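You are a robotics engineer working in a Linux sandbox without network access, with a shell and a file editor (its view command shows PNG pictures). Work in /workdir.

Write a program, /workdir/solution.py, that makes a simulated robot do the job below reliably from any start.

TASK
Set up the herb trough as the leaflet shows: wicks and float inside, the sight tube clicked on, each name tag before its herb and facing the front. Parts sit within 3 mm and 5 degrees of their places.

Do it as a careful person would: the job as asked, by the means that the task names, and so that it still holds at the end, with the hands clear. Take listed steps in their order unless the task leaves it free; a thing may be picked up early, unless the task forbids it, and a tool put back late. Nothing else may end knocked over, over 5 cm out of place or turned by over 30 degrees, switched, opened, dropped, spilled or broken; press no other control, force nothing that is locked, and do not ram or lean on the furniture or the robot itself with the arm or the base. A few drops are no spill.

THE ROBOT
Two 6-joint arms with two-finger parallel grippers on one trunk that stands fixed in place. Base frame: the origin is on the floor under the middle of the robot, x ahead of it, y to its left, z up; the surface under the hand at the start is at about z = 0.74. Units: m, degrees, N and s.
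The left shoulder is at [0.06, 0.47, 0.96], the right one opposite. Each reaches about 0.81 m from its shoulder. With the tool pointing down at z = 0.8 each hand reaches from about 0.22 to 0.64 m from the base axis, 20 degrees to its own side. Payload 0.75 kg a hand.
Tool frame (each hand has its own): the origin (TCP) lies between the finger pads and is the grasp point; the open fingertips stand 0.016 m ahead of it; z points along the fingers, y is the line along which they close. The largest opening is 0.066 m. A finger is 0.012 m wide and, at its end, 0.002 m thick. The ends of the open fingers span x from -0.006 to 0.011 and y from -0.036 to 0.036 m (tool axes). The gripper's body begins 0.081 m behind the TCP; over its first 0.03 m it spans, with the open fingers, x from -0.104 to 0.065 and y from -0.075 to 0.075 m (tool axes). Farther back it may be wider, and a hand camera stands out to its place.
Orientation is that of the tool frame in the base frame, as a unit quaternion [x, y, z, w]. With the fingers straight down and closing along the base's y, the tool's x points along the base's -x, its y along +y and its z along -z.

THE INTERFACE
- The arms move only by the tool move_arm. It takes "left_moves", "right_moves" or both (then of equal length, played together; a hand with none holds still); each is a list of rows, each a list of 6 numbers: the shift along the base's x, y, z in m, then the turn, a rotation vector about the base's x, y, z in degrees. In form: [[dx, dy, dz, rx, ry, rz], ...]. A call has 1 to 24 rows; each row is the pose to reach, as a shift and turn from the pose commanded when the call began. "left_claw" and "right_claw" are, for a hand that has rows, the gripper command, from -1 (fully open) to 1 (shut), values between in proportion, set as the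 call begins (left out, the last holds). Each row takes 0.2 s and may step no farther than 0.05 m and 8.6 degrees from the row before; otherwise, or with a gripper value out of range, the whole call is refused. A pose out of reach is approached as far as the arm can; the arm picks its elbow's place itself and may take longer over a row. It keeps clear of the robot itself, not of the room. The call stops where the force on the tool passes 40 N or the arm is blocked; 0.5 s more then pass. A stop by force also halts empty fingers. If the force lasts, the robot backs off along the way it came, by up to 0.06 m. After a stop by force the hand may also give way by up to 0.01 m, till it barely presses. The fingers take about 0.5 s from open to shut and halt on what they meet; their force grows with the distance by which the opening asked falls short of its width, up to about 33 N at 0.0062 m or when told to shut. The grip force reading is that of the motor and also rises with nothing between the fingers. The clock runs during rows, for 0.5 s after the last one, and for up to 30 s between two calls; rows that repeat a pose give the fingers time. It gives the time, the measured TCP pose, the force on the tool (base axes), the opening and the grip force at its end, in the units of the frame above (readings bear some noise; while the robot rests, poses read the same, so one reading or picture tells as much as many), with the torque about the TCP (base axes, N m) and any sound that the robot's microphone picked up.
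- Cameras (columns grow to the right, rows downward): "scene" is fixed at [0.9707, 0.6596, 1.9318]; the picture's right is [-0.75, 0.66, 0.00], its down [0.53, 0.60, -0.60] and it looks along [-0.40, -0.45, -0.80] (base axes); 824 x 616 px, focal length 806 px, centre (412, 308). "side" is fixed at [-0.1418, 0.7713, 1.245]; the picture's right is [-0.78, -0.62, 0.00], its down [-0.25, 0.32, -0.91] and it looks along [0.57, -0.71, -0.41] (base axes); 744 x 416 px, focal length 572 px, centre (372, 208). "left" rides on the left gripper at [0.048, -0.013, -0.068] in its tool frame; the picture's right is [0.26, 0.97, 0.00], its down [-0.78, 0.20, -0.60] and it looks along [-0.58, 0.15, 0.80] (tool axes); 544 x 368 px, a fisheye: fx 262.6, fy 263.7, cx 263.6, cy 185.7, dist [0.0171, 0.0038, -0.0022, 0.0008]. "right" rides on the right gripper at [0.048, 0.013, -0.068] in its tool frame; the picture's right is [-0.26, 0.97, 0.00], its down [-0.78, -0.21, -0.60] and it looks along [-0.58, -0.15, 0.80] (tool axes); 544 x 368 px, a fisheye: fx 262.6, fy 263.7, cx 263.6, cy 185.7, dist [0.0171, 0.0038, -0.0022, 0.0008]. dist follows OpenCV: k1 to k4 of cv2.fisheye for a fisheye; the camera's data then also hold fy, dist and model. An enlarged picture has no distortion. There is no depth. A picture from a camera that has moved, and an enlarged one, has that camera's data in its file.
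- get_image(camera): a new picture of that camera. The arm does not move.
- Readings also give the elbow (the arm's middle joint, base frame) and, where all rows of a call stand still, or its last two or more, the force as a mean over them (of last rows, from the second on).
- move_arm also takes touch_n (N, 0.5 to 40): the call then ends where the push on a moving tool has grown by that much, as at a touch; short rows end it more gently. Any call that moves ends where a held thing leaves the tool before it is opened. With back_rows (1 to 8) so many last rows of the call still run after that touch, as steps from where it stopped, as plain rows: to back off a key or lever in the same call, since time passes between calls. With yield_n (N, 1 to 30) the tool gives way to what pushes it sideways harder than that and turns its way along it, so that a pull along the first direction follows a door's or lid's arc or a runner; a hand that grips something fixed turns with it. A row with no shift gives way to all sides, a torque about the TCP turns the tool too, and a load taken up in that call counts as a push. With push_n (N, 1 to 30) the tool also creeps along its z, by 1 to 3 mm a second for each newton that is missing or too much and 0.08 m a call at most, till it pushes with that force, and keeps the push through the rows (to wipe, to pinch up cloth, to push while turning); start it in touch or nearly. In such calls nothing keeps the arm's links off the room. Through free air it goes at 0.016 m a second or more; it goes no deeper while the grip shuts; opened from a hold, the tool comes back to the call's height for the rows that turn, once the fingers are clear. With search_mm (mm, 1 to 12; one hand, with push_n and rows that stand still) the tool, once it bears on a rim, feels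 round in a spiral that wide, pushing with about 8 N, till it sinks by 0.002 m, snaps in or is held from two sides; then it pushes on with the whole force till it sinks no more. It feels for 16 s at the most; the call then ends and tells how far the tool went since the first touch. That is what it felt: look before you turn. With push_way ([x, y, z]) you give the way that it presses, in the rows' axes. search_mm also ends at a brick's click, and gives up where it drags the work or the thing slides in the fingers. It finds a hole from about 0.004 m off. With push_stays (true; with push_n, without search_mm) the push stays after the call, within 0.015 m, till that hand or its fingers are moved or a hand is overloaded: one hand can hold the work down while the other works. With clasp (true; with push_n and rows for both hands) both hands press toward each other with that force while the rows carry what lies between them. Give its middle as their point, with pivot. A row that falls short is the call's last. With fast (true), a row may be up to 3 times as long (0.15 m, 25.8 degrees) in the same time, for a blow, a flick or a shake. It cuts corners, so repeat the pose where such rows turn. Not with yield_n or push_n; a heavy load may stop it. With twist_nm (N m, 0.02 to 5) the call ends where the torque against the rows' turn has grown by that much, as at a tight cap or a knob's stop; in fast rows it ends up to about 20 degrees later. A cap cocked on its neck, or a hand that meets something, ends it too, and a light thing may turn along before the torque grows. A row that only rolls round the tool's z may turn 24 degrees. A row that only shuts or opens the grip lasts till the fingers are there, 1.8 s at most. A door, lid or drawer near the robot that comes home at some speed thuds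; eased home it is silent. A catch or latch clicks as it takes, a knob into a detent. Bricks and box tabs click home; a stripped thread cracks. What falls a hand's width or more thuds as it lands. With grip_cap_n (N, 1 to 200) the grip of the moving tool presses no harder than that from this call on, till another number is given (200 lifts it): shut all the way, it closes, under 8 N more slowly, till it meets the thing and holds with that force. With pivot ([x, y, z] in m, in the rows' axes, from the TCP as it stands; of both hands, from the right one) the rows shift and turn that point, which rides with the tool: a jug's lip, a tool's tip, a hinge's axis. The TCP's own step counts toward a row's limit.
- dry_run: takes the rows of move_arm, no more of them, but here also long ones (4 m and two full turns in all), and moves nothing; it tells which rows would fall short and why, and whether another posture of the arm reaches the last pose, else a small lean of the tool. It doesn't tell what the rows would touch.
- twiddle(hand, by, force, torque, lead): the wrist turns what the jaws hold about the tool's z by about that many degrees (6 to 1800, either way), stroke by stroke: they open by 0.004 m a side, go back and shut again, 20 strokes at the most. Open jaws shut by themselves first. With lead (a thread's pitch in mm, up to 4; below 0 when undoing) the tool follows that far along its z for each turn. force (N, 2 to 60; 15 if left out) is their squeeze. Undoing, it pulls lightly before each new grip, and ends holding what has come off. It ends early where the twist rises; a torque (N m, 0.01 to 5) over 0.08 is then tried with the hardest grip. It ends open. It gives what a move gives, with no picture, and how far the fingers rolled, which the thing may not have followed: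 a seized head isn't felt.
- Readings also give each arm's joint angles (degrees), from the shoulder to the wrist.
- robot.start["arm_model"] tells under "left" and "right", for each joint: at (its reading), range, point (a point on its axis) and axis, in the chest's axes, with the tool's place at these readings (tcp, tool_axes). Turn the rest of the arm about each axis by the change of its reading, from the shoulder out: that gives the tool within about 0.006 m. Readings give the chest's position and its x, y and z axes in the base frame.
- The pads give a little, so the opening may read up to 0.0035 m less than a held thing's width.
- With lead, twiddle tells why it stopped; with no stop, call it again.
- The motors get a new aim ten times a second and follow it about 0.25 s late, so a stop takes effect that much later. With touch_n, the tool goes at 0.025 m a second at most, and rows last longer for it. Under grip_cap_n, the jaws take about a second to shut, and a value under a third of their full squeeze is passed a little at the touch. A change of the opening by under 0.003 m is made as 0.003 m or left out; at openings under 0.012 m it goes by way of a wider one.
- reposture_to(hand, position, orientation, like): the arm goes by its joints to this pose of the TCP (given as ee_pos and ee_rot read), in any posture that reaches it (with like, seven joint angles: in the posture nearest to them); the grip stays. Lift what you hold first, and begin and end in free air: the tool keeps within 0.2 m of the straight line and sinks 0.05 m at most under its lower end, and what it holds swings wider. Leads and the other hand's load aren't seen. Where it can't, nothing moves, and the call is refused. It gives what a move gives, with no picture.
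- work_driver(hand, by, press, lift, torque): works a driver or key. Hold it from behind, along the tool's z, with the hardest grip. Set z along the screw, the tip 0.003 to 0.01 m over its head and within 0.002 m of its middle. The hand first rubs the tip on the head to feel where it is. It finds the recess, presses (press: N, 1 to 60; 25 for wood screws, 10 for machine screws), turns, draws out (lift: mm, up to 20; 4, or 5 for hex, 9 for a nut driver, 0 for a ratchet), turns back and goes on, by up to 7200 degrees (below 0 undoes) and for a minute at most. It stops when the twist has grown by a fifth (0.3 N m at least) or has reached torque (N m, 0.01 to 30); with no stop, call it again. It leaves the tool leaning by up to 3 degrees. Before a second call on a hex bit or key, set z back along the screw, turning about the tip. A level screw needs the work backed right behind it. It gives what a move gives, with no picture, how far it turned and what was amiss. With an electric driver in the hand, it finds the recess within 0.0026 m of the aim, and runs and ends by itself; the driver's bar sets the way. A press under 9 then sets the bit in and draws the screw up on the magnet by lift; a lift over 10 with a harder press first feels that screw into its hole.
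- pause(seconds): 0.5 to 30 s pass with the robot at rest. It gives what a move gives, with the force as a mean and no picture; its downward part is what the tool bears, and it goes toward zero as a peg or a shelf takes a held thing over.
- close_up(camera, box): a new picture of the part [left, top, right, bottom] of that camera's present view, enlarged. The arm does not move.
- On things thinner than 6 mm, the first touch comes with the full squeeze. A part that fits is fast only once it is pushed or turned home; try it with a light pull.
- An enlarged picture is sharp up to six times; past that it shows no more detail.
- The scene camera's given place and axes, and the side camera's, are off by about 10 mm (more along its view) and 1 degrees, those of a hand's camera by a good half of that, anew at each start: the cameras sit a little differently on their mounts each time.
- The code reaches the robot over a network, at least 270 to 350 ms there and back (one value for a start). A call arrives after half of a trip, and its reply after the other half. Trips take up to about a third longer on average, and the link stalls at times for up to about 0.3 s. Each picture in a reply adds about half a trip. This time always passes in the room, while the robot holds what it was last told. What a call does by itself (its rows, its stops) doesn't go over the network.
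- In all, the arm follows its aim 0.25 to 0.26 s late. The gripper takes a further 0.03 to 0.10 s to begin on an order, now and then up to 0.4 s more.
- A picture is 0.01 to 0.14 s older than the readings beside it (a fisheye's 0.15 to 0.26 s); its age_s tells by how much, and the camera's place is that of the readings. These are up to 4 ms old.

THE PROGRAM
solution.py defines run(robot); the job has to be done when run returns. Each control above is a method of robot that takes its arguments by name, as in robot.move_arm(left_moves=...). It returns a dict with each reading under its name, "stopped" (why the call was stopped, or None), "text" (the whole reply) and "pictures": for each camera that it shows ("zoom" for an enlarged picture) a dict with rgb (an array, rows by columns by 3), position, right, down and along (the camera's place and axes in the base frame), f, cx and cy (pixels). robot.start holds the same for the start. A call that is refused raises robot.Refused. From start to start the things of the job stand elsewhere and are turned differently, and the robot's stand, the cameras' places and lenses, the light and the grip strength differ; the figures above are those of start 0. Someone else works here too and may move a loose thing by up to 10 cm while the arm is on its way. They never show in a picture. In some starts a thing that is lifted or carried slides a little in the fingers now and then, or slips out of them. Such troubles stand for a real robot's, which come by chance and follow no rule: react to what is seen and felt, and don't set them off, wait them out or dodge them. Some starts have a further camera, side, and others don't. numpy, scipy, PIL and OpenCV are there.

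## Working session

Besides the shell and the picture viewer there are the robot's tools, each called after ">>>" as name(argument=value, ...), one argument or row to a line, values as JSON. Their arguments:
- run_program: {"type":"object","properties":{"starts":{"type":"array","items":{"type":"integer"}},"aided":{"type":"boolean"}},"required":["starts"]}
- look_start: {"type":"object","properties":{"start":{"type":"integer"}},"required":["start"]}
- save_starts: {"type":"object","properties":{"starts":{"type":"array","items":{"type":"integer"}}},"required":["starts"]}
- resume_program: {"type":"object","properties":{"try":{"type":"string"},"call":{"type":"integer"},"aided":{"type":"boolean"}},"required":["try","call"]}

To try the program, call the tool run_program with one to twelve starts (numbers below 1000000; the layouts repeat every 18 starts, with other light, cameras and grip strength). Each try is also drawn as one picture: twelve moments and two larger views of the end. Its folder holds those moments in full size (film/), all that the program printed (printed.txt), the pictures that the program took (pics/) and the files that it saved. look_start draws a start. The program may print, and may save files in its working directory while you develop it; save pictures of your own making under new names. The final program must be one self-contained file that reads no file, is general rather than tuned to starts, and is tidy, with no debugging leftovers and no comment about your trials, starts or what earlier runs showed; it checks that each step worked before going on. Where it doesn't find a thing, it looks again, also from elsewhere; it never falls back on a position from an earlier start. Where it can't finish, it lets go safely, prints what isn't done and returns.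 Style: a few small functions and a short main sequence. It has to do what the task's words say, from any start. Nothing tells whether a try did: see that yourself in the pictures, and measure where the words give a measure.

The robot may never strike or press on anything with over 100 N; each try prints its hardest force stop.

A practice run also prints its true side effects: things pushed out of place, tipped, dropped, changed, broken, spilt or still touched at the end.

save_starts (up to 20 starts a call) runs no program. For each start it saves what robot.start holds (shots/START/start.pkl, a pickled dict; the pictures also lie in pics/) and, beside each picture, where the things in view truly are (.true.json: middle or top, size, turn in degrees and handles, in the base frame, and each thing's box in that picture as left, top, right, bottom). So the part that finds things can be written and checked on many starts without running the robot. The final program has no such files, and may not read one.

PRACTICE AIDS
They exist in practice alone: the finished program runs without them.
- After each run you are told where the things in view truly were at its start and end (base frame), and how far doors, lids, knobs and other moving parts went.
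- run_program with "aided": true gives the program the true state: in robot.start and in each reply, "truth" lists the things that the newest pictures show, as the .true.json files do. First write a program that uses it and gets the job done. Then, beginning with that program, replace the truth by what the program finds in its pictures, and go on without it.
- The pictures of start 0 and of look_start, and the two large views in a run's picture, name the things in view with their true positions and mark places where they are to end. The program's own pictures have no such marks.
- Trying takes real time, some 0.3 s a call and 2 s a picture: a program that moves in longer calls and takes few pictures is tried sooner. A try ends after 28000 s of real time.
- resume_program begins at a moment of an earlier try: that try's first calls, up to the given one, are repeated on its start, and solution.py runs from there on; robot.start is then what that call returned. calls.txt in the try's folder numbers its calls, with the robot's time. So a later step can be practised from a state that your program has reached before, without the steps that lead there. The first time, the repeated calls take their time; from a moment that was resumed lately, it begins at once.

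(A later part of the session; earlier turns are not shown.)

```bash
cd /workdir && python3 build.py dev_log.py && wc -l solution.py src/*.py && cat build.py
```

```text
1727 lines
  1727 solution.py
   130 src/10_geometry.py
   210 src/20_shapes.py
   112 src/30_view.py
   173 src/35_arm.py
   123 src/40_calibrate.py
   171 src/50_fit.py
   106 src/55_find.py
    63 src/60_clutter.py
   174 src/65_plan.py
   153 src/70_bench.py
   276 src/80_job.py
  3418 total
import glob,sys
s=''.join(open(f).read() for f in sorted(glob.glob('/workdir/src/[0-9]*.py')))
for d in sys.argv[1:]: s+='\n\n'+open(d).read()
open('/workdir/solution.py','w').write(s);compile(s,'solution.py','exec');print(s.count('\n'),'lines')
```

```bash
cd /workdir && cat src/10_geometry.py src/20_shapes.py src/30_view.py
```

```text
"""Sets up the self-watering herb trough with two arms and their hand cameras.

Lengths are in metres and angles in radians; a pose is a 4 x 4 matrix in the base frame.
"""
import collections
import contextlib
import copy
import functools
import itertools

import cv2
import numpy as np
from scipy import ndimage
from scipy.spatial import ConvexHull
from scipy.spatial.transform import Rotation

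MM = 1e-3
DEG = np.pi / 180
X, Y, Z = np.eye(3)
TABLE = 0.740
BOARD = 0.749
WIDEST = 0.066


class Failed(Exception):
    """A step did not work."""


class Hopeless(Exception):
    """A step did not work, and trying again would not help."""


# ---------------------------------------------------------------- geometry

def turn(axis, angle):
    """Poses turned about the x, y or z axis; angle may be an array."""
    i, j = {'x': (1, 2), 'y': (2, 0), 'z': (0, 1)}[axis]
    pose = np.zeros(np.shape(angle) + (4, 4)) + np.eye(4)
    pose[..., i, i] = pose[..., j, j] = np.cos(angle)
    pose[..., j, i] = np.sin(angle)
    pose[..., i, j] = -np.sin(angle)
    return pose


def shift(offset):
    pose = np.zeros(np.shape(offset)[:-1] + (4, 4)) + np.eye(4)
    pose[..., :3, 3] = offset
    return pose


def motion(step):
    """The pose given by a shift and a rotation vector."""
    pose = shift(step[:3])
    pose[:3, :3] = cv2.Rodrigues(np.array(step[3:], float))[0]
    return pose


def difference(start, end):
    """The shift and the rotation vector, in base axes, that lead from one pose to another."""
    spin = Rotation.from_matrix(end[:3, :3] @ start[:3, :3].T).as_rotvec()
    return np.r_[end[:3, 3] - start[:3, 3], spin]


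def moved(pose, step):
    """The pose after a shift and a turn about its own origin, both in base axes."""
    return shift(pose[:3, 3]) @ motion(step) @ shift(-pose[:3, 3]) @ pose


def apply(pose, points):
    return points @ pose[:3, :3].T + pose[:3, 3]


def norm(vectors):
    return np.linalg.norm(vectors, axis=-1)


def unit(vectors):
    return vectors / (norm(vectors)[..., None] + 1e-12)


def grid(*axes):
    """Every combination of the given coordinates, one to a row."""
    return np.stack(np.meshgrid(*axes, indexing='ij'), -1).reshape(-1, len(axes))


def scatter(count, dimensions):
    """Points spread evenly between -1 and 1, the first one in the middle."""
    return (np.arange(count)[:, None] * np.sqrt([2, 3, 5, 7, 11, 13][:dimensions]) + 0.5) % 1 * 2 - 1


inv = np.linalg.inv


class Chain:
    """Kinematics of one arm, with errors in its joint zeros, its mounting and its link lengths."""
    SPREAD = np.r_[np.array([1, 1, 1, 4, 4, 4]) * DEG, [1.5 * MM] * 3, [0.5 * DEG] * 3, [0.4 * MM] * 2]
    LIMITS = np.array([[-165, -95, 22, -120, 8, -163], [165, 66, 168, 120, 119, 163]]) * DEG
    CRANK = np.arctan2(0.05955, 0.3)
    HAND = 0.1998

    def __init__(self, shoulder, errors=0 * SPREAD):
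        self.zeros = errors[:6]
        self.base = shift(shoulder) @ motion(errors[6:12])
        self.upper, self.fore = errors[12:] + [np.hypot(0.05955, 0.3), 0.3]

    def elbow(self, joints):
        a = (joints + self.zeros).T
        upper_arm = turn('y', a[1] + self.CRANK) @ shift(self.upper * Z)
        return self.base @ turn('z', a[0]) @ upper_arm @ turn('y', a[2] - self.CRANK)

    def tool(self, joints):
        a = (joints + self.zeros).T
        wrist = turn('z', a[3]) @ turn('y', a[4]) @ turn('z', a[5])
        return self.elbow(joints) @ shift(self.fore * Z) @ wrist @ shift(self.HAND * Z)

    def joints(self, tool):
        local = inv(self.base) @ tool
        x, y, z = (local[..., :3, 3] - self.HAND * local[..., :3, 2]).T
        cosine = (x * x + y * y + z * z - self.upper ** 2 - self.fore ** 2) / (2 * self.upper * self.fore)
        bend = np.arccos(np.clip(cosine, -1, 1))
        waist = np.arctan2(y, x)
        lean = np.arctan2(np.hypot(x, y), z)
        lean = lean - np.arctan2(self.fore * np.sin(bend), self.upper + self.fore * np.cos(bend))
        w = turn('y', -lean - bend) @ turn('z', -waist) @ local
        return np.stack([waist, lean - self.CRANK, bend + self.CRANK,
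                         np.arctan2(w[..., 1, 2], w[..., 0, 2]), np.arccos(np.clip(w[..., 2, 2], -1, 1)),
                         np.arctan2(w[..., 2, 1], -w[..., 2, 0])], -1) - self.zeros

    def allows(self, joints, slack=0):
        return ((joints > self.LIMITS[0] - slack) & (joints < self.LIMITS[1] + slack)).all(-1)


# ---------------------------------------------------------------- shapes, given in mm

def ring(z, radius, half_x=0, half_y=0, at=(0, 0)):
    """A level circle, or a rectangle whose corners have that radius."""
    angles = (np.arange(4)[:, None] + np.linspace(0, 1, 6 if radius < 15 else 10)) * np.pi / 2
    corners = np.maximum([half_x - radius, half_y - radius], 0) * [[1, 1], [-1, 1], [-1, -1], [1, -1]]
    points = (corners[:, None] + radius * np.stack([np.cos(angles), np.sin(angles)], -1)).reshape(-1, 2)
    return np.c_[points + at, np.full(len(points), z)]


def lathe(*profile, at=(0, 0)):
    return np.concatenate([ring(z, radius, at=at) for z, radius in profile])


def spread_out(points, spacing):
    """A few of the points, such that none of the rest is farther than that from them."""
    chosen, nearest = [], 1 + norm(points - points.mean(0))
    while nearest.max() > spacing:
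        chosen.append(nearest.argmax())
        nearest = np.minimum(nearest, norm(points - points[chosen[-1]]))
    return points[chosen]


class Piece:
    """A convex piece. One with a colour is looked for in pictures; a solid one hides things and is kept clear of."""

    def __init__(self, colour, corners, solid=True):
        self.corners = np.unique(np.round(corners, 6), axis=0) * MM
        self.low, self.high = self.corners.min(0), self.corners.max(0)
        self.flat = self.low[2] == self.high[2]
        self.colour, self.solid = colour, solid and not self.flat
        if not self.flat:
            self.hull = ConvexHull(self.corners)
            self.faces = np.unique(self.hull.equations.round(5), axis=0)

    def distance(self, points):
        """About how far outside the points lie, in the piece's own frame; below zero inside."""
        return (points @ self.faces[:, :3].T + self.faces[:, 3]).max(-1)

    def hides(self, eye, points):
        """Whether the piece lies between the eye and each point, in the piece's own frame."""
        start = self.faces[:, :3] @ eye + self.faces[:, 3] + 0.1 * MM
        rate = (points - eye) @ self.faces[:, :3].T + 1e-12
        cut = -start / rate
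        return np.where(rate < 0, cut, 0).max(1, initial=0) < np.where(rate > 0, cut, 1).min(1, initial=1)

    def skin(self, spacing):
        """Points all over the surface, no farther than that from each other."""
        parts = min(30, 2 + int(norm(self.high - self.low) / spacing))
        shares = grid(*[range(parts + 1)] * 3)
        points = shares[shares.sum(1) == parts] / parts @ self.corners[self.hull.simplices]
        return spread_out(points.reshape(-1, 3), spacing)


def finger_sections(gap, levels):
    """Corners of the cross-sections of both fingers, in the tool's frame."""
    table = np.array([(-80, -24, 22, 8, 27), (-53, -32, 32, 7, 27), (-35, -25, 26, 5, 25), (16, -4, 8, 0, 2)])
    bounds = np.array([np.interp(levels, table[:, 0], column) for column in table.T]).T
    finger = np.concatenate([grid(np.linspace(*row[1:3], 5), row[3:5], row[:1]) for row in bounds]) * MM + gap / 2 * Y
    return np.array([finger, finger * [1, -1, 1]])


@functools.cache
def hand_body(side):
    """Points on the rail, camera, motor, bracket and wrist of a hand, in the tool's frame."""
    blocks = [grid([-24, 14], [-75, 75], [-103, -76]), grid([40, 67], [-16 - 13 * side, 16 - 13 * side], [-96, -68]),
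              grid([-62, 45], [-22, 22], [-132, -100]),
              [(x, y, z) for x, z in ((-63, -114), (-105, -94), (-116, -118), (-75, -138)) for y in (-27, 27)],
              grid([-38, 38], [-30, 30], [-230, -132])]
    return spread_out(np.concatenate([Piece(None, corners).skin(6 * MM) for corners in blocks]), 10 * MM)


@functools.lru_cache
def hand_points(side, gap):
    return np.r_[finger_sections(gap, np.linspace(-72, 16, 12)).reshape(-1, 3), hand_body(side)]


POT_PLACES = [(-100, 14), (-20, 14), (60, 14)]
TAG_PLACES = [(-100, -40), (-20, -40), (60, -40)]
GAUGE_PLACE = (118, 23)
HERBS = {'basil': 'white', 'chives': 'yellow', 'sage': 'blue'}
SPINS = turn('z', np.arange(0, 360, 10) * DEG)
PAD = np.array([2, 0, 10]) * MM  # the middle of the fingertips, in the tool's frame

Grip = collections.namedtuple('Grip', 'tool width opening cost')


def grips(point, width, leans, spins=(0,), cost=0.0):
    """Ways to pinch a part at a point, with the tool leaning by so many degrees from the part's upright."""
    return [Grip(shift(np.multiply(point, MM)) @ turn('z', spin * DEG) @ turn('y', np.pi - lean * DEG) @ shift(-PAD),
                 width * MM, min((width + 12) * MM, WIDEST), cost + min((lean - 5) / 45, 1, key=abs) ** 4)
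            for lean in leans for spin in spins]


def lying(radius):
    return shift(radius * MM * Z) @ turn('y', np.pi / 2)


class Part:
    """A thing of the job. Its origin is the middle of its foot."""
    stances = [np.eye(4)]  # the ways it may rest on a level surface
    symmetries = np.eye(4)[None]
    entry = np.zeros(3)  # the point that has to be aimed best
    play = 5 * DEG  # how far it may lean in its place
    sunk = 0.0  # how much of its foot is hidden in a socket
    fast = True  # false for a part that has yet to be clicked on
    LEANS = range(-60, 61, 5)
    ACROSS = (-120, -105, -90, -75, 75, 90, 105, 120)

    def __init__(self, name, pieces):
        self.name, self.pieces, self.colour, self.pose = name, pieces, pieces[0].colour, None
        self.solids = [piece for piece in pieces if piece.solid]
        self.skin = np.concatenate([piece.skin(4 * MM + 0.04 * norm(piece.high - piece.low)) for piece in self.solids])
        self.middle = (self.skin.min(0) + self.skin.max(0)) / 2
        self.radius = norm(self.skin - self.middle).max()

    @property
    def upright(self):
        return abs(self.pose[2, 2]) > 0.9


class Trough(Part):
    handles = [grip for x in range(-60, 61, 30) for grip in grips((x, -56.5, 64), 11.2, range(-40, 41, 10), (0, 180), abs(x) / 60)]

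    def __init__(self):
        pieces = [Piece('clay', np.r_[ring(0, 7, 149.6, 61.3), ring(74.3, 7, 149.7, 61.7)], solid=False),
                  Piece('dark', ring(74.3, 5, 146, 58))]
        for side in (1, -1):
            pieces += [Piece(None, grid([-146, 146], [side * 57, side * 61], [1, 74])),
                       Piece(None, grid([-146, 146], [side * 51, side * 57], [62, 68])),
                       Piece(None, grid([side * 145, side * 149], [-57, 57], [1, 74]))]
        for at in POT_PLACES:
            pieces += [Piece('light', ring(16, 10.5, at=at)), Piece('dark', ring(15.5, 6.6, at=at))]
        pieces += [Piece('light', ring(16.5, 17.3, at=GAUGE_PLACE)), Piece('dark', ring(16, 13.7, at=GAUGE_PLACE))]
        super().__init__('trough', pieces)


class Deck(Part):
    entry = np.r_[GAUGE_PLACE, 0] * MM / 2
    play = 0.9 * DEG
    grips = [grip for x, z, cost in ((20, 12.5, 0), (-60, 12.5, 0.5), (20, 14.5, 2), (-60, 14.5, 3))
             for grip in grips((x, 14, z), 31, range(-45, 46, 5), (90, 270), cost)]
    handles = [grip for x, _ in POT_PLACES for grip in grips((x, -36.5, 10), 51, range(-30, 31, 10), (0, 180), abs(x) / 60)]

    def __init__(self):
        pieces = [Piece('grey', np.r_[ring(8, 7, 144.8, 57), ring(15, 7, 144.8, 57)]),
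                  Piece(None, lathe((0, 7.5), (22.8, 7.5), at=GAUGE_PLACE)), Piece('any', ring(15.1, 11, at=(118, -28)))]
        for colour, hole, slot in zip(HERBS.values(), POT_PLACES, TAG_PLACES):
            pieces += [Piece(colour, ring(15.1, 33.7, at=hole)), Piece('dark', ring(15.1, 0, 7.4, 2.2, at=slot))]
        super().__init__('deck', pieces)


class Wick(Part):
    stances = [np.eye(4), lying(6)]
    symmetries = np.r_[SPINS, SPINS @ shift(41 * MM * Z) @ turn('y', np.pi)]
    grips = [*grips((0, 0, 31), 12, Part.LEANS), *grips((-2, 0, 22), 12, [90], cost=0.2),
             *grips((-4.2, 0, 22), 12, [70, 80], cost=1), *grips((4.2, 0, 22), 12, [-70, -80], cost=1),
             *grips((-4, 0, 32), 12, range(35, 70, 5), cost=0.3), *grips((4, 0, 32), 12, range(-65, -30, 5), cost=0.3)]

    def __init__(self):
        super().__init__('wick', [Piece('pale', lathe((0, 4.5), (1.5, 6), (39.5, 6), (41, 4.5)))])


class Float(Part):
    stances = [np.eye(4), lying(13)]
    symmetries = SPINS
    grips = [*grips((0, 0, 76), 4.5, Part.LEANS), *grips((0, 0, 19), 26, [*Part.LEANS, *Part.ACROSS], cost=0.5)]

    def __init__(self):
        super().__init__('float', [Piece('pale', lathe((0, 11.5), (1.5, 13), (28.5, 13))),
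                                   Piece('red', lathe((28.5, 2.3), (87, 2.3), (88.3, 1)))])


class Tube(Part):
    fast = False
    stances = [np.eye(4), lying(11)]
    symmetries = SPINS
    grips = grips((0, 0, 34), 22, [*Part.LEANS, *Part.ACROSS])

    def __init__(self):
        super().__init__('sight tube', [Piece('green', lathe((42, 11.1), (47.2, 11.1), (50, 8.3))),
                                        Piece('any', lathe((0, 11.1), (42, 11.1)))])


class Pot(Part):
    stances = [np.eye(4), lying(29.5)]
    symmetries = SPINS
    grips = [*grips((0, 0, 48), 58, [*Part.LEANS, *Part.ACROSS]),
             *grips((0, 0, 12), 48, [*range(-150, -85, 5), *range(90, 155, 5)], cost=1)]

    def __init__(self, herb):
        super().__init__(f'{herb} pot', [Piece(HERBS[herb], lathe((36, 29.5), (56, 29.5))),
                                         Piece(HERBS[herb], lathe((0, 20.3), (23, 25), (36, 25.5))),
                                         Piece('dark', ring(56.1, 26.5)),
                                         Piece(None, lathe((56, 12), (78, 24), (108, 24), (114, 16)))])


class Tag(Part):
    sunk = 13 * MM
    stances = [np.eye(4), *(shift(2 * MM * Z) @ turn('x', np.array([np.pi, -np.pi]) / 2))]
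    grips = [*grips((0, 0, 27), 4, Part.LEANS, (0, 180)), *grips((0, 0, 27), 44, Part.LEANS, (90, 270), 0.5),
             *(grip for side, spin in itertools.product((1, -1), (1, -1))  # for a tag that lies flat
               for y, z, leans in ((7.4, 32, np.arange(35, 61, 5)), (6.3, 28, np.array([75, 105])), (4.9, 25, np.array([90])))
               for grip in grips((0, -side * y, z), 44, side * spin * leans, [90 * spin], 1))]

    def __init__(self, herb):
        super().__init__(f'{herb} tag', [Piece(HERBS[herb], grid([-22, 22], [-2, 2], [13, 37])),
                                         Piece(HERBS[herb], grid([-7, 7], [-2, 2], [0, 13]))])


# ---------------------------------------------------------------- pictures

def tone(rgb, colour):
    """How much pixels look like a colour; above zero they count as it."""
    red, green, blue = np.moveaxis(np.log(rgb.astype(np.float32) + 8), -1, 0)
    u, v = red - green, green - blue
    return {
        'white': lambda: 0.34 - np.hypot(u - 0.08, v - 0.05) + 0.2 * np.minimum(green - 5, 0),
        'grey': lambda: 0.2 - np.hypot(u + 0.04, v + 0.04) + 0.3 * np.minimum(green - 4.2, 0),
        'blue': lambda: -0.6 * u - 0.8 * v - 0.22,
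        'yellow': lambda: np.minimum(v - 2.2 * u - 0.3, 4 * u + 0.5),
        'green': lambda: 2 * np.minimum(v, 0) - u - 0.15,
        'red': lambda: u - 1.3 * v - 0.25,
        'clay': lambda: u - 0.8 * v - 0.12,
        'wood': lambda: np.minimum(np.minimum(v - 0.24, v - 0.95 * u), 2.2 * u + 0.2 - v),
        'light': lambda: green,
        'dark': lambda: -green,
    }[colour.replace('pale', 'white')]()


def reported_camera(picture):
    pose = shift(picture['position'])
    axes = np.array([picture['right'], picture['down'], picture['along']]).T
    pose[:3, :3] = Rotation.from_matrix(axes).as_matrix()
    return pose


class View:
    """An enlarged, undistorted picture from a hand camera."""

    def __init__(self, arm, picture):
        self.arm, self.gap, self.rgb = arm, arm.gap, picture['rgb']
        self.focal, self.centre = picture['f'], np.array([picture['cx'], picture['cy']]) - 0.5
        self.reported = reported_camera(picture)
        self.read_mount = inv(arm.read_pose()) @ self.reported
        self.masks = {}
        self.locate()

    def locate(self):
        self.joints = self.arm.nominal.joints(self.reported @ inv(self.arm.read_mount))
        self.tool = self.arm.chain.tool(self.joints)
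        self.pose = self.tool @ self.arm.mount
        self.eye = self.pose[:3, 3]

    def unobscured(self):
        """The pixels that the hand's own fingers leave free."""
        free = np.ones(self.rgb.shape[:2], np.uint8)
        for finger in finger_sections(self.gap, np.linspace(-80, 16, 25)):
            points = apply(self.tool, (finger[:, None] + grid(*[[-MM, MM]] * 3)).reshape(-1, 3))
            pixels = self.pixels(points[self.depth(points) > 5 * MM])
            cv2.fillConvexPoly(free, cv2.convexHull(pixels.astype(np.int32)), 0)
        return free

    def beside(self, parts):
        """The pixels that neither the fingers nor the parts cover."""
        free = self.unobscured.copy()
        for points in (apply(part.pose, piece.corners) for part in parts for piece in part.solids):
            if self.depth(points).max() > 0.02:
                pixels = self.pixels(points[self.depth(points) > 0.02])
                cv2.fillConvexPoly(free, cv2.convexHull(pixels.astype(np.int32)), 0)
        return cv2.erode(free, np.ones((5, 5)))

    def mask(self, colour):
        if colour not in self.masks:
            self.masks[colour] = np.packbits(tone(self.rgb, colour) > 0)
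        return np.unpackbits(self.masks[colour], count=self.rgb[..., 0].size).reshape(self.rgb.shape[:2])

    def depth(self, points):
        return (points - self.eye) @ self.pose[:3, 2]

    def pixels(self, points):
        local = (points - self.eye) @ self.pose[:3, :3]
        return local[..., :2] / np.maximum(local[..., 2:], 5 * MM) * self.focal + self.centre

    def rays(self, pixels):
        """Lines of sight in the camera's axes."""
        return np.concatenate([(pixels - self.centre) / self.focal, np.ones_like(pixels[..., :1])], -1)

    def on_level(self, pixels, height):
        rays = self.rays(pixels) @ self.pose[:3, :3].T
        return self.eye + rays * (height - self.eye[2]) / np.minimum(rays[..., 2:], -1e-3)

    def frames(self, pixels, margin=3):
        return ((pixels > margin) & (pixels < np.array(self.rgb.shape[1::-1]) - 1 - margin)).all(-1)

    def colours(self, pixels):
        """The colours at a table of pixels."""
        return cv2.remap(self.rgb, pixels.astype(np.float32), None, cv2.INTER_LINEAR, borderMode=cv2.BORDER_REPLICATE)

    def shows(self, points, parts):
        """Whether each point is in the picture, with neither a finger nor one of the parts before it."""
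        pixels = self.pixels(points)
        seen = self.frames(pixels)
        seen[seen] = self.unobscured[tuple(pixels[seen].astype(int).T[::-1])] > 0
        seen[seen] = in_sight(self.eye, points[seen], parts)
        return seen


def in_sight(eye, points, parts):
    """Whether none of the parts lies between the eye and each point."""
    seen, ways = np.ones(len(points), bool), unit(points - eye)
    for part in parts:
        towards = apply(part.pose, part.middle) - eye
        near = (ways @ towards) ** 2 > towards @ towards - part.radius ** 2
        if near.any():
            local = inv(part.pose)
            for piece in part.solids:
                seen[near] &= ~piece.hides(apply(local, eye), apply(local, points[near]))
    return seen
```

```bash
cd /workdir && cat src/35_arm.py src/40_calibrate.py src/50_fit.py
```

```text
# ---------------------------------------------------------------- moving an arm

ROW_UNITS = np.array([1, 1, 1, DEG, DEG, DEG])
REST = (0.28, 0.40, 1.02, 0, 0)
SURVEY = [(0.27, 0.42, 1.02, 20, -12), (0.40, 0.40, 1.02, 55, 3), (0.55, 0.42, 1.01, 20, 0), (0.44, 0.34, 0.96, -30, -15),
          (0.57, 0.28, 1.00, -20, 8), (0.40, 0.22, 0.96, 25, 15), (0.27, 0.22, 1.02, -40, -15), (0.27, 0.04, 1.00, -15, -8),
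          (0.38, 0.02, 0.95, -95, 20), (0.44, 0.06, 1.00, 0, 15), (0.55, 0.06, 0.97, -45, 28), (0.55, 0.13, 1.00, -80, 27),
          (0.52, 0.26, 0.95, 50, 35), (0.52, 0.36, 0.94, -10, 37)]


class Arm:
    """One arm. Its commands lead the wanted joint angles by what weight and friction take away."""
    FRICTION = np.array([0.20, 0.70, 0.42, 0.13, 0.13, 0.26]) * DEG
    SOFTNESS = np.array([0.165, 0.165, 0.165, 0.55, 0.55, 0.55]) * DEG  # for each N m

    def __init__(self, robot, name):
        self.robot, self.name, self.reading = robot, name, robot.start
        self.side = 1 if name == 'left' else -1
        self.shoulder = np.add(robot.start['arm_model'][name]['point'][1], robot.start['chest position'])
        self.nominal = self.chain = Chain(self.shoulder)
        self.lens = robot.start['pictures'][name]
        self.read_mount = self.mount = inv(self.read_pose()) @ reported_camera(self.lens)
        self.command = shift(self.holding_command()[:3, 3]) @ turn('y', np.pi)  # the pose from which rows count
        self.friction = self.FRICTION
        self.load = self.hold = None  # the part in the hand, and its pose in the tool's frame
        self.tried = []  # the tool poses that the present step has used so far

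    def read_pose(self):
        pose = shift(self.reading[self.name + '_ee_pos'])
        pose[:3, :3] = Rotation.from_quat(self.reading[self.name + '_ee_rot']).as_matrix()
        return pose

    @property
    def joints(self):
        return self.nominal.joints(self.read_pose())

    @property
    def tool(self):
        return self.chain.tool(self.joints)

    @property
    def gap(self):
        return self.reading[self.name + '_finger_gap']

    def posture(self, x, y, z, heading, lean):
        """Joint angles for a tool pose given for the left arm (angles in degrees), mirrored for the right one."""
        pose = shift([x, self.side * y, z]) @ turn('z', self.side * heading * DEG) @ turn('y', np.pi - lean * DEG)
        return self.chain.joints(pose)

    def sag(self, joints, push=0):
        """How far each joint gives under the arm's weight while the tool pushes down with that force."""
        nudged = joints + 1e-4 * np.eye(7, 6)
        tool = self.nominal.tool(nudged)
        energy = 8.9 * self.nominal.elbow(nudged)[:, 2, 3] + 10.8 * tool[:, 2] @ [-0.007, 0, -0.139, 1]
        energy -= push * tool[:, 2, 3]
        return self.SOFTNESS * (energy[:6] - energy[6]) / 1e-4

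    def holding_command(self, push=0):
        """The command by which the robot keeps the arm where it is, as it does after a stop."""
        return self.nominal.tool(self.joints + 0.8 * self.sag(self.joints, push))

    def order(self, rows, **options):
        """Gives the robot one move; returns why it was cut short, if it was."""
        try:
            self.reading = self.robot.move_arm(**{self.name + '_moves': rows}, **options)
        except self.robot.Refused as refusal:
            raise Failed(f'a move of the {self.name} arm was refused: {refusal}') from None
        text, part = self.reading['text'], self.load
        stop = self.reading['stopped'] or 'out of reach' * ('out of reach' in text)
        self.command = self.holding_command() if stop else moved(self.command, np.multiply(rows[-1], ROW_UNITS))
        if part and any('snap' in line or 'click' in line for line in text.splitlines() if line.startswith('heard')):
            part.fast = True
        if part and ('left the tool' in stop or self.gap < MM):
            part.pose, self.load = self.tool @ self.hold, None
            part.pose[2, 3] = BOARD
            raise Failed(f'the {part.name} slipped from the fingers')
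        return stop

    def send(self, poses, **options):
        for first in range(0, len(poses), 24):
            stop = self.order([(difference(self.command, pose) / ROW_UNITS).tolist() for pose in poses[first:first + 24]], **options)
            if stop:
                raise Failed(f'the {self.name} arm was stopped: {stop}')

    def feel(self, force):
        """Feels round for the opening under the load, and pushes it in with that force."""
        if not self.order([[0] * 6] * 3, push_n=force, search_mm=5, push_way=[0, 0, -1]):
            self.command = self.holding_command(push=8)
        DEBUG('feel', self)

    def follow(self, path, speed=0.18, push=0, gap=None, start=None):
        """Moves through a list of joint angles, and ends pushing down with the given force."""
        aims, before, way = [], self.joints if start is None else start, np.zeros(6)
        for joints in path:
            if abs(joints - before).max() > 0:
                way = np.clip((joints - before) / (0.06 * DEG), -1, 1) ** 3
            lead = way * self.friction
            between = self.subdivide(before, joints, speed * 0.2)
            aims += [step + self.sag(step) + lead for step in between]
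            before = joints
        aims += [joints + self.sag(joints, force) + lead for force in np.linspace(0, push, 2 + int(push / 3))[1:]]
        aims = [self.nominal.joints(self.command)] + aims
        poses = self.nominal.tool(np.concatenate([self.subdivide(a, b, 0.048, 8.4) for a, b in zip(aims, aims[1:])]))
        self.send(poses, **({} if gap is None else {self.name + '_claw': 1 - 2 * gap / WIDEST}))
        return way

    def subdivide(self, start, end, length, degrees=7):
        for count in itertools.count(1):
            steps = np.linspace(start, end, count + 1)
            change = np.diff(self.nominal.tool(steps), axis=0)
            turned = np.linalg.norm(change[:, :3, :3], axis=(1, 2)).max() / np.sqrt(2)
            if norm(change[:, :3, 3]).max() < length and turned < degrees * DEG:
                return steps[1:]

    def glide(self, path, **options):
        """Follows a path through free air, and learns from where it ends how far each joint trails."""
        way = np.trunc(self.follow(path, **options))
        short = np.clip(path[-1] - self.joints, -DEG, DEG) * abs(way)
        self.friction = np.clip(self.friction + 0.2 * way * short, 0.5 * self.FRICTION, 1.3 * self.FRICTION + 0.1 * DEG)
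        self.command = self.nominal.tool(self.nominal.joints(self.command) - 0.28 * short)

    def line(self, goal):
        """Joint angles along the straight way from here to a tool pose."""
        start = self.tool
        step = difference(start, goal)
        shares = np.linspace(0, 1, 2 + int(norm(step[:3]) / 0.02))[1:]
        path = self.chain.joints(np.array([moved(start, share * step) for share in shares]))
        if not self.chain.allows(path, slack=5 * DEG).all():
            raise Failed(f'the {self.name} arm does not reach there')
        return path

    def settle(self, goal, point, across, upward, angle=1.2 * DEG, rounds=7):
        """Brings a point that rides with the tool to its place; the wrist, having least friction, does the last bit."""
        tolerance = np.array([across, across, upward, angle, angle, angle])

        def error(joints):
            return difference(self.chain.tool(joints) @ shift(point), goal @ shift(point)) / tolerance

        for _ in range(rounds):
            now = self.joints
            if abs(error(now)).max() < 1:
                break
            wrist = now + np.r_[0, 0, 0, solve(lambda x: 3 * error(now + np.r_[0, 0, 0, x * DEG]), np.zeros(3), 2) * DEG]
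            self.glide([wrist if abs(error(wrist)).max() < 0.9 else self.chain.joints(goal)])

    def lower(self, goal):
        """Goes straight down in short steps, to a tool pose or till the load bears on something; tells which it was."""
        top = max((self.tool - goal)[2, 3], 0)
        heights = np.linspace(top, 0, 2 + int(top / (5 * MM)))
        path = self.chain.joints(shift(heights[:, None] * Z) @ goal)
        for start, joints, height in zip(path, path[1:], heights[1:]):
            self.follow([joints], speed=0.03, start=start)
            DEBUG('lower', (self.tool - goal)[2, 3] - height)
            if (self.tool - goal)[2, 3] > height + 5 * MM:
                return False
        return True

    def set_gap(self, gap, **options):
        self.send([self.command] * 4, **{self.name + '_claw': 1 - 2 * gap / WIDEST}, **options)

    def look(self, points=None):
        """An enlarged picture round some points, or a wide one."""
        centre, half = np.array([self.lens['cx'], 0]), 175
        if points is not None:
            local = apply(inv(self.tool @ self.mount), points)
            pixels = unit(local[:, :2]) * np.arccos(unit(local)[:, 2:]) * self.lens['f']
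            pixels = np.clip(pixels + [self.lens['cx'], self.lens['cy']], 0, self.lens['rgb'].shape[1::-1])
            centre, half = (pixels.min(0) + pixels.max(0)) / 2, np.clip(np.ptp(pixels, axis=0).max() / 2 + 15, 50, half)
        centre = np.clip(centre, half, np.array(self.lens['rgb'].shape[1::-1]) - half)
        box = np.r_[centre - half, centre + half].astype(int).tolist()
        return View(self, self.robot.close_up(camera=self.name, box=box)['pictures']['zoom'])


# ---------------------------------------------------------------- calibration on the grain of the table

def grain(view, xs, ys, height):
    """The fine pattern of the wood at some height as it would look from straight above, and where there is wood."""
    pixels = view.pixels(grid(xs, ys, [height])).reshape(len(xs), len(ys), 2).astype(np.float32)
    flat = np.log(cv2.remap(view.rgb, pixels, None, cv2.INTER_LINEAR).astype(np.float32) + 8)
    warmth = cv2.blur(flat[..., 0] - flat[..., 2], (3, 3))
    usable = cv2.erode((view.frames(pixels) & (warmth > 0.3)).astype(np.float32), np.ones((3, 3)))

    def smooth(image, sigma):
        return cv2.GaussianBlur(image * usable, (0, 0), sigma) / (cv2.GaussianBlur(usable, (0, 0), sigma) + 1e-4)

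    detail = flat[..., :2].mean(-1)
    detail = (detail - smooth(detail, 6)) * usable
    return detail / np.sqrt(smooth(detail ** 2, 8) + 1e-4), usable


def grain_features(view, step=1.2 * MM):
    """Pixels and descriptors of features in the grain."""
    low = np.maximum(view.eye[:2] - 0.38, [0.16, -0.72])
    high = np.minimum(view.eye[:2] + 0.38, [0.85, 0.65])
    detail, usable = grain(view, np.arange(low[0], high[0], step), np.arange(low[1], high[1], step), TABLE)
    detail = np.clip(128 + 40 * detail, 0, 255).astype(np.uint8)
    sift = cv2.SIFT_create(2500, edgeThreshold=15)
    spots = {point.pt: cv2.KeyPoint(*point.pt, point.size, 0, 0, point.octave)
             for point in sift.detect(detail, cv2.erode(usable, np.ones((9, 9))).astype(np.uint8))}
    spots, descriptors = sift.compute(detail, list(spots.values()))
    if len(spots) < 20:
        return np.zeros((0, 2)), np.zeros((0, 128), np.uint8)
    places = np.array([spot.pt[::-1] for spot in spots]) * step + low
    return view.pixels(np.c_[places, np.full(len(places), TABLE)]), descriptors.astype(np.uint8)


def match_views(first, second, features):
    """Pairs of pixels that show the same spots of the table or the boards."""
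    (pixels_a, codes_a), (pixels_b, codes_b) = features[first], features[second]
    a = first.on_level(pixels_a, TABLE)[:, :2].astype(np.float32)
    b = second.on_level(pixels_b, TABLE)[:, :2].astype(np.float32)
    near = (a * a).sum(1)[:, None] + (b * b).sum(1) - 2 * a @ b.T < 0.09 ** 2
    if near.any(1).sum() < 50:
        return pixels_a[:0], pixels_b[:0]
    likeness = unit(codes_a.astype(np.float32)) @ unit(codes_b.astype(np.float32)).T * near
    j = likeness.argmax(1)
    i = np.flatnonzero((likeness.argmax(0)[j] == np.arange(len(j))) & (likeness.max(1) > 0.9))
    if len(i) > 15:
        i = i[cv2.findHomography(a[i] / MM, b[j[i]] / MM, cv2.RANSAC, 3.0)[1].ravel() > 0]
    i = i[::1 + len(i) // 80] if len(i) > 15 else i[:0]
    return pixels_a[i], pixels_b[j[i]]


def crossings(cameras, which, rays):
    """Where matched lines of sight meet: the point, how badly they miss, and the spread of its height."""
    eyes = cameras[which, :3, 3]
    ways = np.einsum('nkij,nkj->nki', cameras[which, :3, :3], rays)
    ways = ways / ways[..., 2:]
    feet = eyes + ways * (TABLE - eyes[..., 2:])
    apart, parallax = feet[:, 0] - feet[:, 1], ways[:, 1] - ways[:, 0]
    along = unit(parallax)
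    height = (apart * along).sum(1) / (norm(parallax) + 1e-9)
    blur = 0.002 * (eyes[..., 2] - TABLE).mean(1)
    return feet.mean(1) + height[:, None] * Z, np.cross(apart, along)[:, 2] / blur, blur / (norm(parallax) + 1e-9)


def levels_of(points, spread):
    """Tells for each point, of a cloud that may be tilted a little, whether it lies on the table or a board."""
    basis = np.c_[points[:, :2] - points[:, :2].mean(0), np.ones(len(points))]
    sure = np.flatnonzero(spread < 2 * MM)
    sure = sure[::1 + len(sure) // 500]
    planes = grid(np.arange(-30, 31, 6), np.arange(-18, 19, 3), np.arange(-12, 13)) * MM
    heights = points[sure, 2] - planes @ basis[sure].T
    misfit = np.minimum(np.minimum(abs(heights - TABLE), abs(heights - BOARD)), 3 * MM)
    heights = points[:, 2] - basis @ planes[misfit.sum(1).argmin()]
    return heights > (TABLE + BOARD) / 2


def solve(residuals, start, rounds):
    """Robust least squares for unknowns that are scaled to a prior spread of one, as the residuals are."""
    x = start
    for _ in range(rounds):
        r = residuals(x)
        slopes = np.array([(residuals(x + 1e-4 * e) - r) / 1e-4 for e in np.eye(len(x))])
        weighted = min(1, 1000 / len(r)) * slopes / (1 + (r / max(2.0, 3 * np.median(abs(r)))) ** 2)
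        x = x - np.linalg.solve(weighted @ slopes.T + np.eye(len(x)), weighted @ r + x)
    return x


def calibrate(arms, views):
    """Finds the errors of both arms and their camera mounts from overlapping pictures of the table."""
    mount_spread = np.r_[5 * MM, 5 * MM, 10 * MM, [0.5 * DEG] * 3]
    features = {view: grain_features(view) for view in views}
    which, rays = [], []
    for (i, first), (j, second) in itertools.combinations(enumerate(views), 2):
        a, b = match_views(first, second, features)
        which += [(i, j)] * len(a)
        rays.append(np.stack([first.rays(a), second.rays(b)], 1))
    which, rays = np.array(which), np.concatenate(rays)
    if len(which) < 300:
        raise Failed('too little of the table was recognised to calibrate the arms')
    for arm in arms:
        steps = [difference(arm.read_mount, view.read_mount) for view in views if view.arm is arm]
        arm.read_mount = moved(arm.read_mount, np.mean(steps, 0))

    def meet(x):
        for arm, errors in zip(arms, x[1:].reshape(len(arms), -1)):
            arm.chain = Chain(arm.shoulder, errors[:-6] * Chain.SPREAD)
            arm.mount = arm.read_mount @ motion(errors[-6:] * mount_spread)
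        for view in views:
            view.locate()
        return crossings(np.array([view.pose for view in views]), which, rays)

    def residuals(x, on_board, doubt):
        points, miss, spread = meet(x)
        levels = TABLE + on_board * (BOARD - TABLE + x[0] * MM)
        return np.r_[miss, (points[:, 2] - levels) / spread * np.minimum(1, first_spread / doubt)]

    x = np.zeros(1 + len(arms) * (len(Chain.SPREAD) + 6))
    first_spread = meet(x)[2]
    x = solve(lambda x: residuals(x, 0.3, 30 * MM), x, 5)
    for doubt in (2 * MM, 0.3 * MM):
        on_board = levels_of(meet(x)[0], first_spread)
        x = solve(lambda x: residuals(x, on_board, doubt), x, 3)


# ---------------------------------------------------------------- fitting a part's outline to the edges in pictures

LIKELY, SURE = 0.5, 0.78  # shares of an outline that edges in the pictures confirm


def covers(corners, pixels):
    """Whether each pixel lies in the patch that the corners span."""
    hull = cv2.convexHull(corners.astype(np.float32))
    return np.array([cv2.pointPolygonTest(hull, pixel, False) > 0 for pixel in pixels.tolist()])


def outline(part, view, others):
    """Points on the part (in its own frame) that lie on a visible outline, their normals in the picture and colours."""
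    eye, found = apply(inv(part.pose), view.eye), []
    surroundings = [(owner, piece) for owner in [part, *others] if norm((owner.pose - part.pose)[:3, 3]) < 0.12
                    for piece in owner.pieces if piece.colour in HERBS.values()]
    for piece in part.pieces:
        if piece.colour is None:
            continue
        ways = piece.corners - eye
        axis = unit(np.clip(eye, piece.low, piece.high) - eye)
        across = np.linalg.svd(axis[None])[2][1:]
        order = cv2.convexHull((ways @ across.T / (ways @ axis + 1e-9)[:, None]).astype(np.float32), returnPoints=False)
        loop = piece.corners[np.r_[order.ravel(), order[0]]]
        length = np.r_[0, np.cumsum(norm(np.diff(loop, axis=0)))]
        stations = np.linspace(0.3 * MM, length[-1], 30 + int(150 * length[-1]), endpoint=False)
        edge = np.searchsorted(length, stations) - 1
        along = unit(loop[edge + 1] - loop[edge])
        points = loop[edge] + along * (stations - length[edge])[:, None]
        out = unit(np.cross(points - eye, along))
        out *= np.sign(((points - piece.corners.mean(0)) * out).sum(1))[:, None]
        pixels, ahead, outside = view.pixels(apply(part.pose, np.array([points, points + MM * along, points + MM * out])))
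        normals = unit(ahead - pixels)[:, ::-1] * [1, -1]
        normals *= np.sign((normals * (outside - pixels)).sum(1))[:, None]
        keep = points[:, 2] > part.sunk - 0.1 * MM
        for owner, twin in surroundings:
            if twin is not piece and twin.colour == piece.colour:
                keep &= ~covers(view.pixels(apply(owner.pose, twin.corners)), 1.5 * outside - 0.5 * pixels)
        found.append((points[keep], normals[keep], np.full(keep.sum(), piece.colour)))
    points, normals, colours = map(np.concatenate, zip(*found))
    seen = view.shows(apply(part.pose, points), [part, *others])
    return points[seen], normals[seen], colours[seen]


def edge_profiles(view, points, normals, colours, reach):
    """Along each normal: offsets in pixels, how sharply the picture changes there, and how like the part's edge that is."""
    pixel = max(1.0, view.focal / 600)
    span = np.maximum(reach * view.focal / view.depth(points), 2.5 * pixel)[:, None]
    step = max(0.5 * pixel, span.max() / 50)
    offsets = np.arange(-int(span.max() / step) - 5, int(span.max() / step) + 6) * step
    lines = view.pixels(points)[:, None] + normals[:, None] * offsets[:, None]
    sideways = normals[:, None, ::-1] * [pixel, -pixel]
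    rgb = np.mean([view.colours(lines + k * sideways) for k in (-1, 0, 1)], 0, np.float32)
    roots = np.sqrt(rgb)
    sharpness = norm(roots[:, 6:-2] - roots[:, 2:-6])
    agreement = np.ones_like(sharpness)
    for colour in set(colours) - {'any'}:
        tones = tone(rgb[colours == colour], colour)
        inside = 1 if colour in ('light', 'dark') else np.clip(1.3 + 4 * tones[:, :-8], 0, 1)
        agreement[colours == colour] = np.clip((tones[:, :-8] - tones[:, 8:]) / 0.12, 0, 1) * inside
    light = tone(rgb, 'light')  # in the shade, pale things take on the colour of what is round them
    shaded = np.clip((light[:, 8:] - light[:, :-8]) / 0.12, 0, 1) * np.clip((5 - light[:, :-8]) / 0.2, 0, 0.8)
    agreement = np.maximum(agreement, shaded * (colours == 'pale')[:, None])
    offsets = offsets[4:-4]
    peaks = (sharpness >= np.roll(sharpness, 1, 1)) & (sharpness >= np.roll(sharpness, -1, 1)) & (abs(offsets) <= span)
    return offsets, sharpness, np.minimum(sharpness, np.sqrt(sharpness)) * agreement * peaks


def edge_slopes(part, view, points, normals):
    """How far a step of the part moves each outline point outward, and the size of a pixel there."""
    outward = np.c_[normals, -(normals * view.rays(view.pixels(points))[:, :2]).sum(1)] @ view.pose[:3, :3].T
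    return np.c_[outward, np.cross(points - part.pose[:3, 3], outward)], view.depth(points) / view.focal


def seek(part, views, others, freedom):
    """Moves the part to where, within that freedom, most of its outline has an edge nearby; returns that share.

    Each row of freedom is a step (shift and turn) by which the pose may well be off.
    """
    freedom = freedom[freedom.any(1)]
    steps = scatter(2000, len(freedom)) @ freedom
    total, count = np.zeros(len(steps)), 5
    for view in views:
        points, normals, colours = (entry[::1 + len(views) // 3] for entry in outline(part, view, others))
        if len(points):
            points = apply(part.pose, points)
            slopes, pixel = edge_slopes(part, view, points, normals)
            outward = steps @ slopes.T
            offsets, _, merit = edge_profiles(view, points, normals, colours, abs(outward).max())
            merit = cv2.blur(cv2.dilate(np.minimum(merit, 1), np.ones((1, 5))), (7, 1))
            columns = np.rint((outward / pixel - offsets[0]) / (offsets[1] - offsets[0])).astype(int)
            total += merit[np.arange(len(points)), np.clip(columns, 0, len(offsets) - 1)].sum(1)
            count += len(points)
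    part.pose = moved(part.pose, steps[total.argmax()])
    return total.max() / count


def fit(part, views, others, freedom, start):
    """Moves the part onto the nearest edges, and no farther from start than they call for; returns the share confirmed."""
    x = np.linalg.lstsq(freedom.T, difference(start, part.pose), rcond=None)[0]
    for stage, reach in enumerate(np.geomspace(4 * MM, 1.2 * MM, 4)):
        if stage % 2 == 0:
            outlines = [(view, *outline(part, view, others)) for view in views]
        rows = [nearest_edges(part, *entry, reach) for entry in outlines if len(entry[1])]
        if not rows:
            return 0.0
        slopes, misses, clarity, blur = map(np.concatenate, zip(*rows))
        slopes, change = slopes @ freedom.T, 0 * x
        for scale in (1, 0.5, 0.25, 0.25):
            weights = clarity ** 2 / (1 + ((misses - slopes @ change) / (scale * reach + blur)) ** 2) ** 2
            weighted = slopes.T * weights / (2 * blur + 0.1 * reach) ** 2
            change = np.linalg.solve(weighted @ slopes + np.eye(len(x)), weighted @ misses - x)
        x = x + change
        part.pose = moved(start, x @ freedom)
    return ((abs(misses - slopes @ change) < 2.5 * blur) & (clarity > 0.4)).sum() / max(len(misses) + 2, 14 * len(views))


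def nearest_edges(part, view, points, normals, colours, reach):
    """For each outline point: how a step moves it outward, how far out its edge lies, how clear and how blurred."""
    points = apply(part.pose, points)
    offsets, sharpness, merit = edge_profiles(view, points, normals, colours, reach)
    best = np.clip((merit * (1 - 0.5 * abs(offsets) / offsets[-1])).argmax(1), 1, len(offsets) - 2)
    rows = np.arange(len(best))
    before, top, after = (sharpness[rows, best + k] for k in (-1, 0, 1))
    fraction = np.clip((after - before) / np.maximum(2 * (2 * top - before - after), 1e-6), -1, 1)
    slopes, pixel = edge_slopes(part, view, points, normals)
    misses = (offsets[best] + (offsets[1] - offsets[0]) * fraction) * pixel
    return slopes, misses, np.minimum(merit[rows, best] / 0.8, 1), 0.2 * MM + 0.4 * pixel


def track(part, views, others, freedom):
    """Follows a part that has moved a little at most; returns the share of its outline that the views confirm."""
    start, best, best_share = part.pose, part.pose, 0.0
    for width in (0, 3, 8):
        part.pose = start
        if width:
            seek(part, views, others, width * freedom)
        share = fit(part, views, others, max(1, width / 2) * freedom, start) - 0.02 * width
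        if share > max(best_share, LIKELY):
            best, best_share = part.pose, share
        if best_share > SURE:
            break
    part.pose = best
    return best_share


def face_lettering(tag, views, others):
    """Turns the tag's pose round if its lettering is on the other side; unseen lettering is taken to face the robot."""
    evidence = 0.01 * tag.pose[0, 1]
    for view, side in itertools.product(views, (-1, 1)):
        points = apply(tag.pose, grid(range(-12, 13), [2 * side], range(22, 29)) * MM)
        way = view.eye - points[0]
        detail = side * way @ tag.pose[:3, 1] / (way @ way) * view.focal * MM
        if detail > 0.5 and view.shows(points, others).all():
            contrast = np.log(view.colours(view.pixels(points)[None])[..., :2].mean(-1) + 8).std()
            evidence -= side * detail * min(contrast - 0.11, 0.1)
            DEBUG('text', tag.name, side, round(detail, 2), round(contrast, 2))
    if evidence < 0:
        tag.pose = tag.pose @ turn('z', np.pi)


def slack(across, upward, tilt, spin):
    """The freedom of a resting thing, from mm and degrees."""
    return np.diag([across * MM, across * MM, upward * MM, tilt * DEG, tilt * DEG, spin * DEG])


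def loose_slack(part):
    """The freedom of a part that may not sit as it should."""
    return slack(2, 2, 0.12 / part.radius, 0.1 / part.radius)
```

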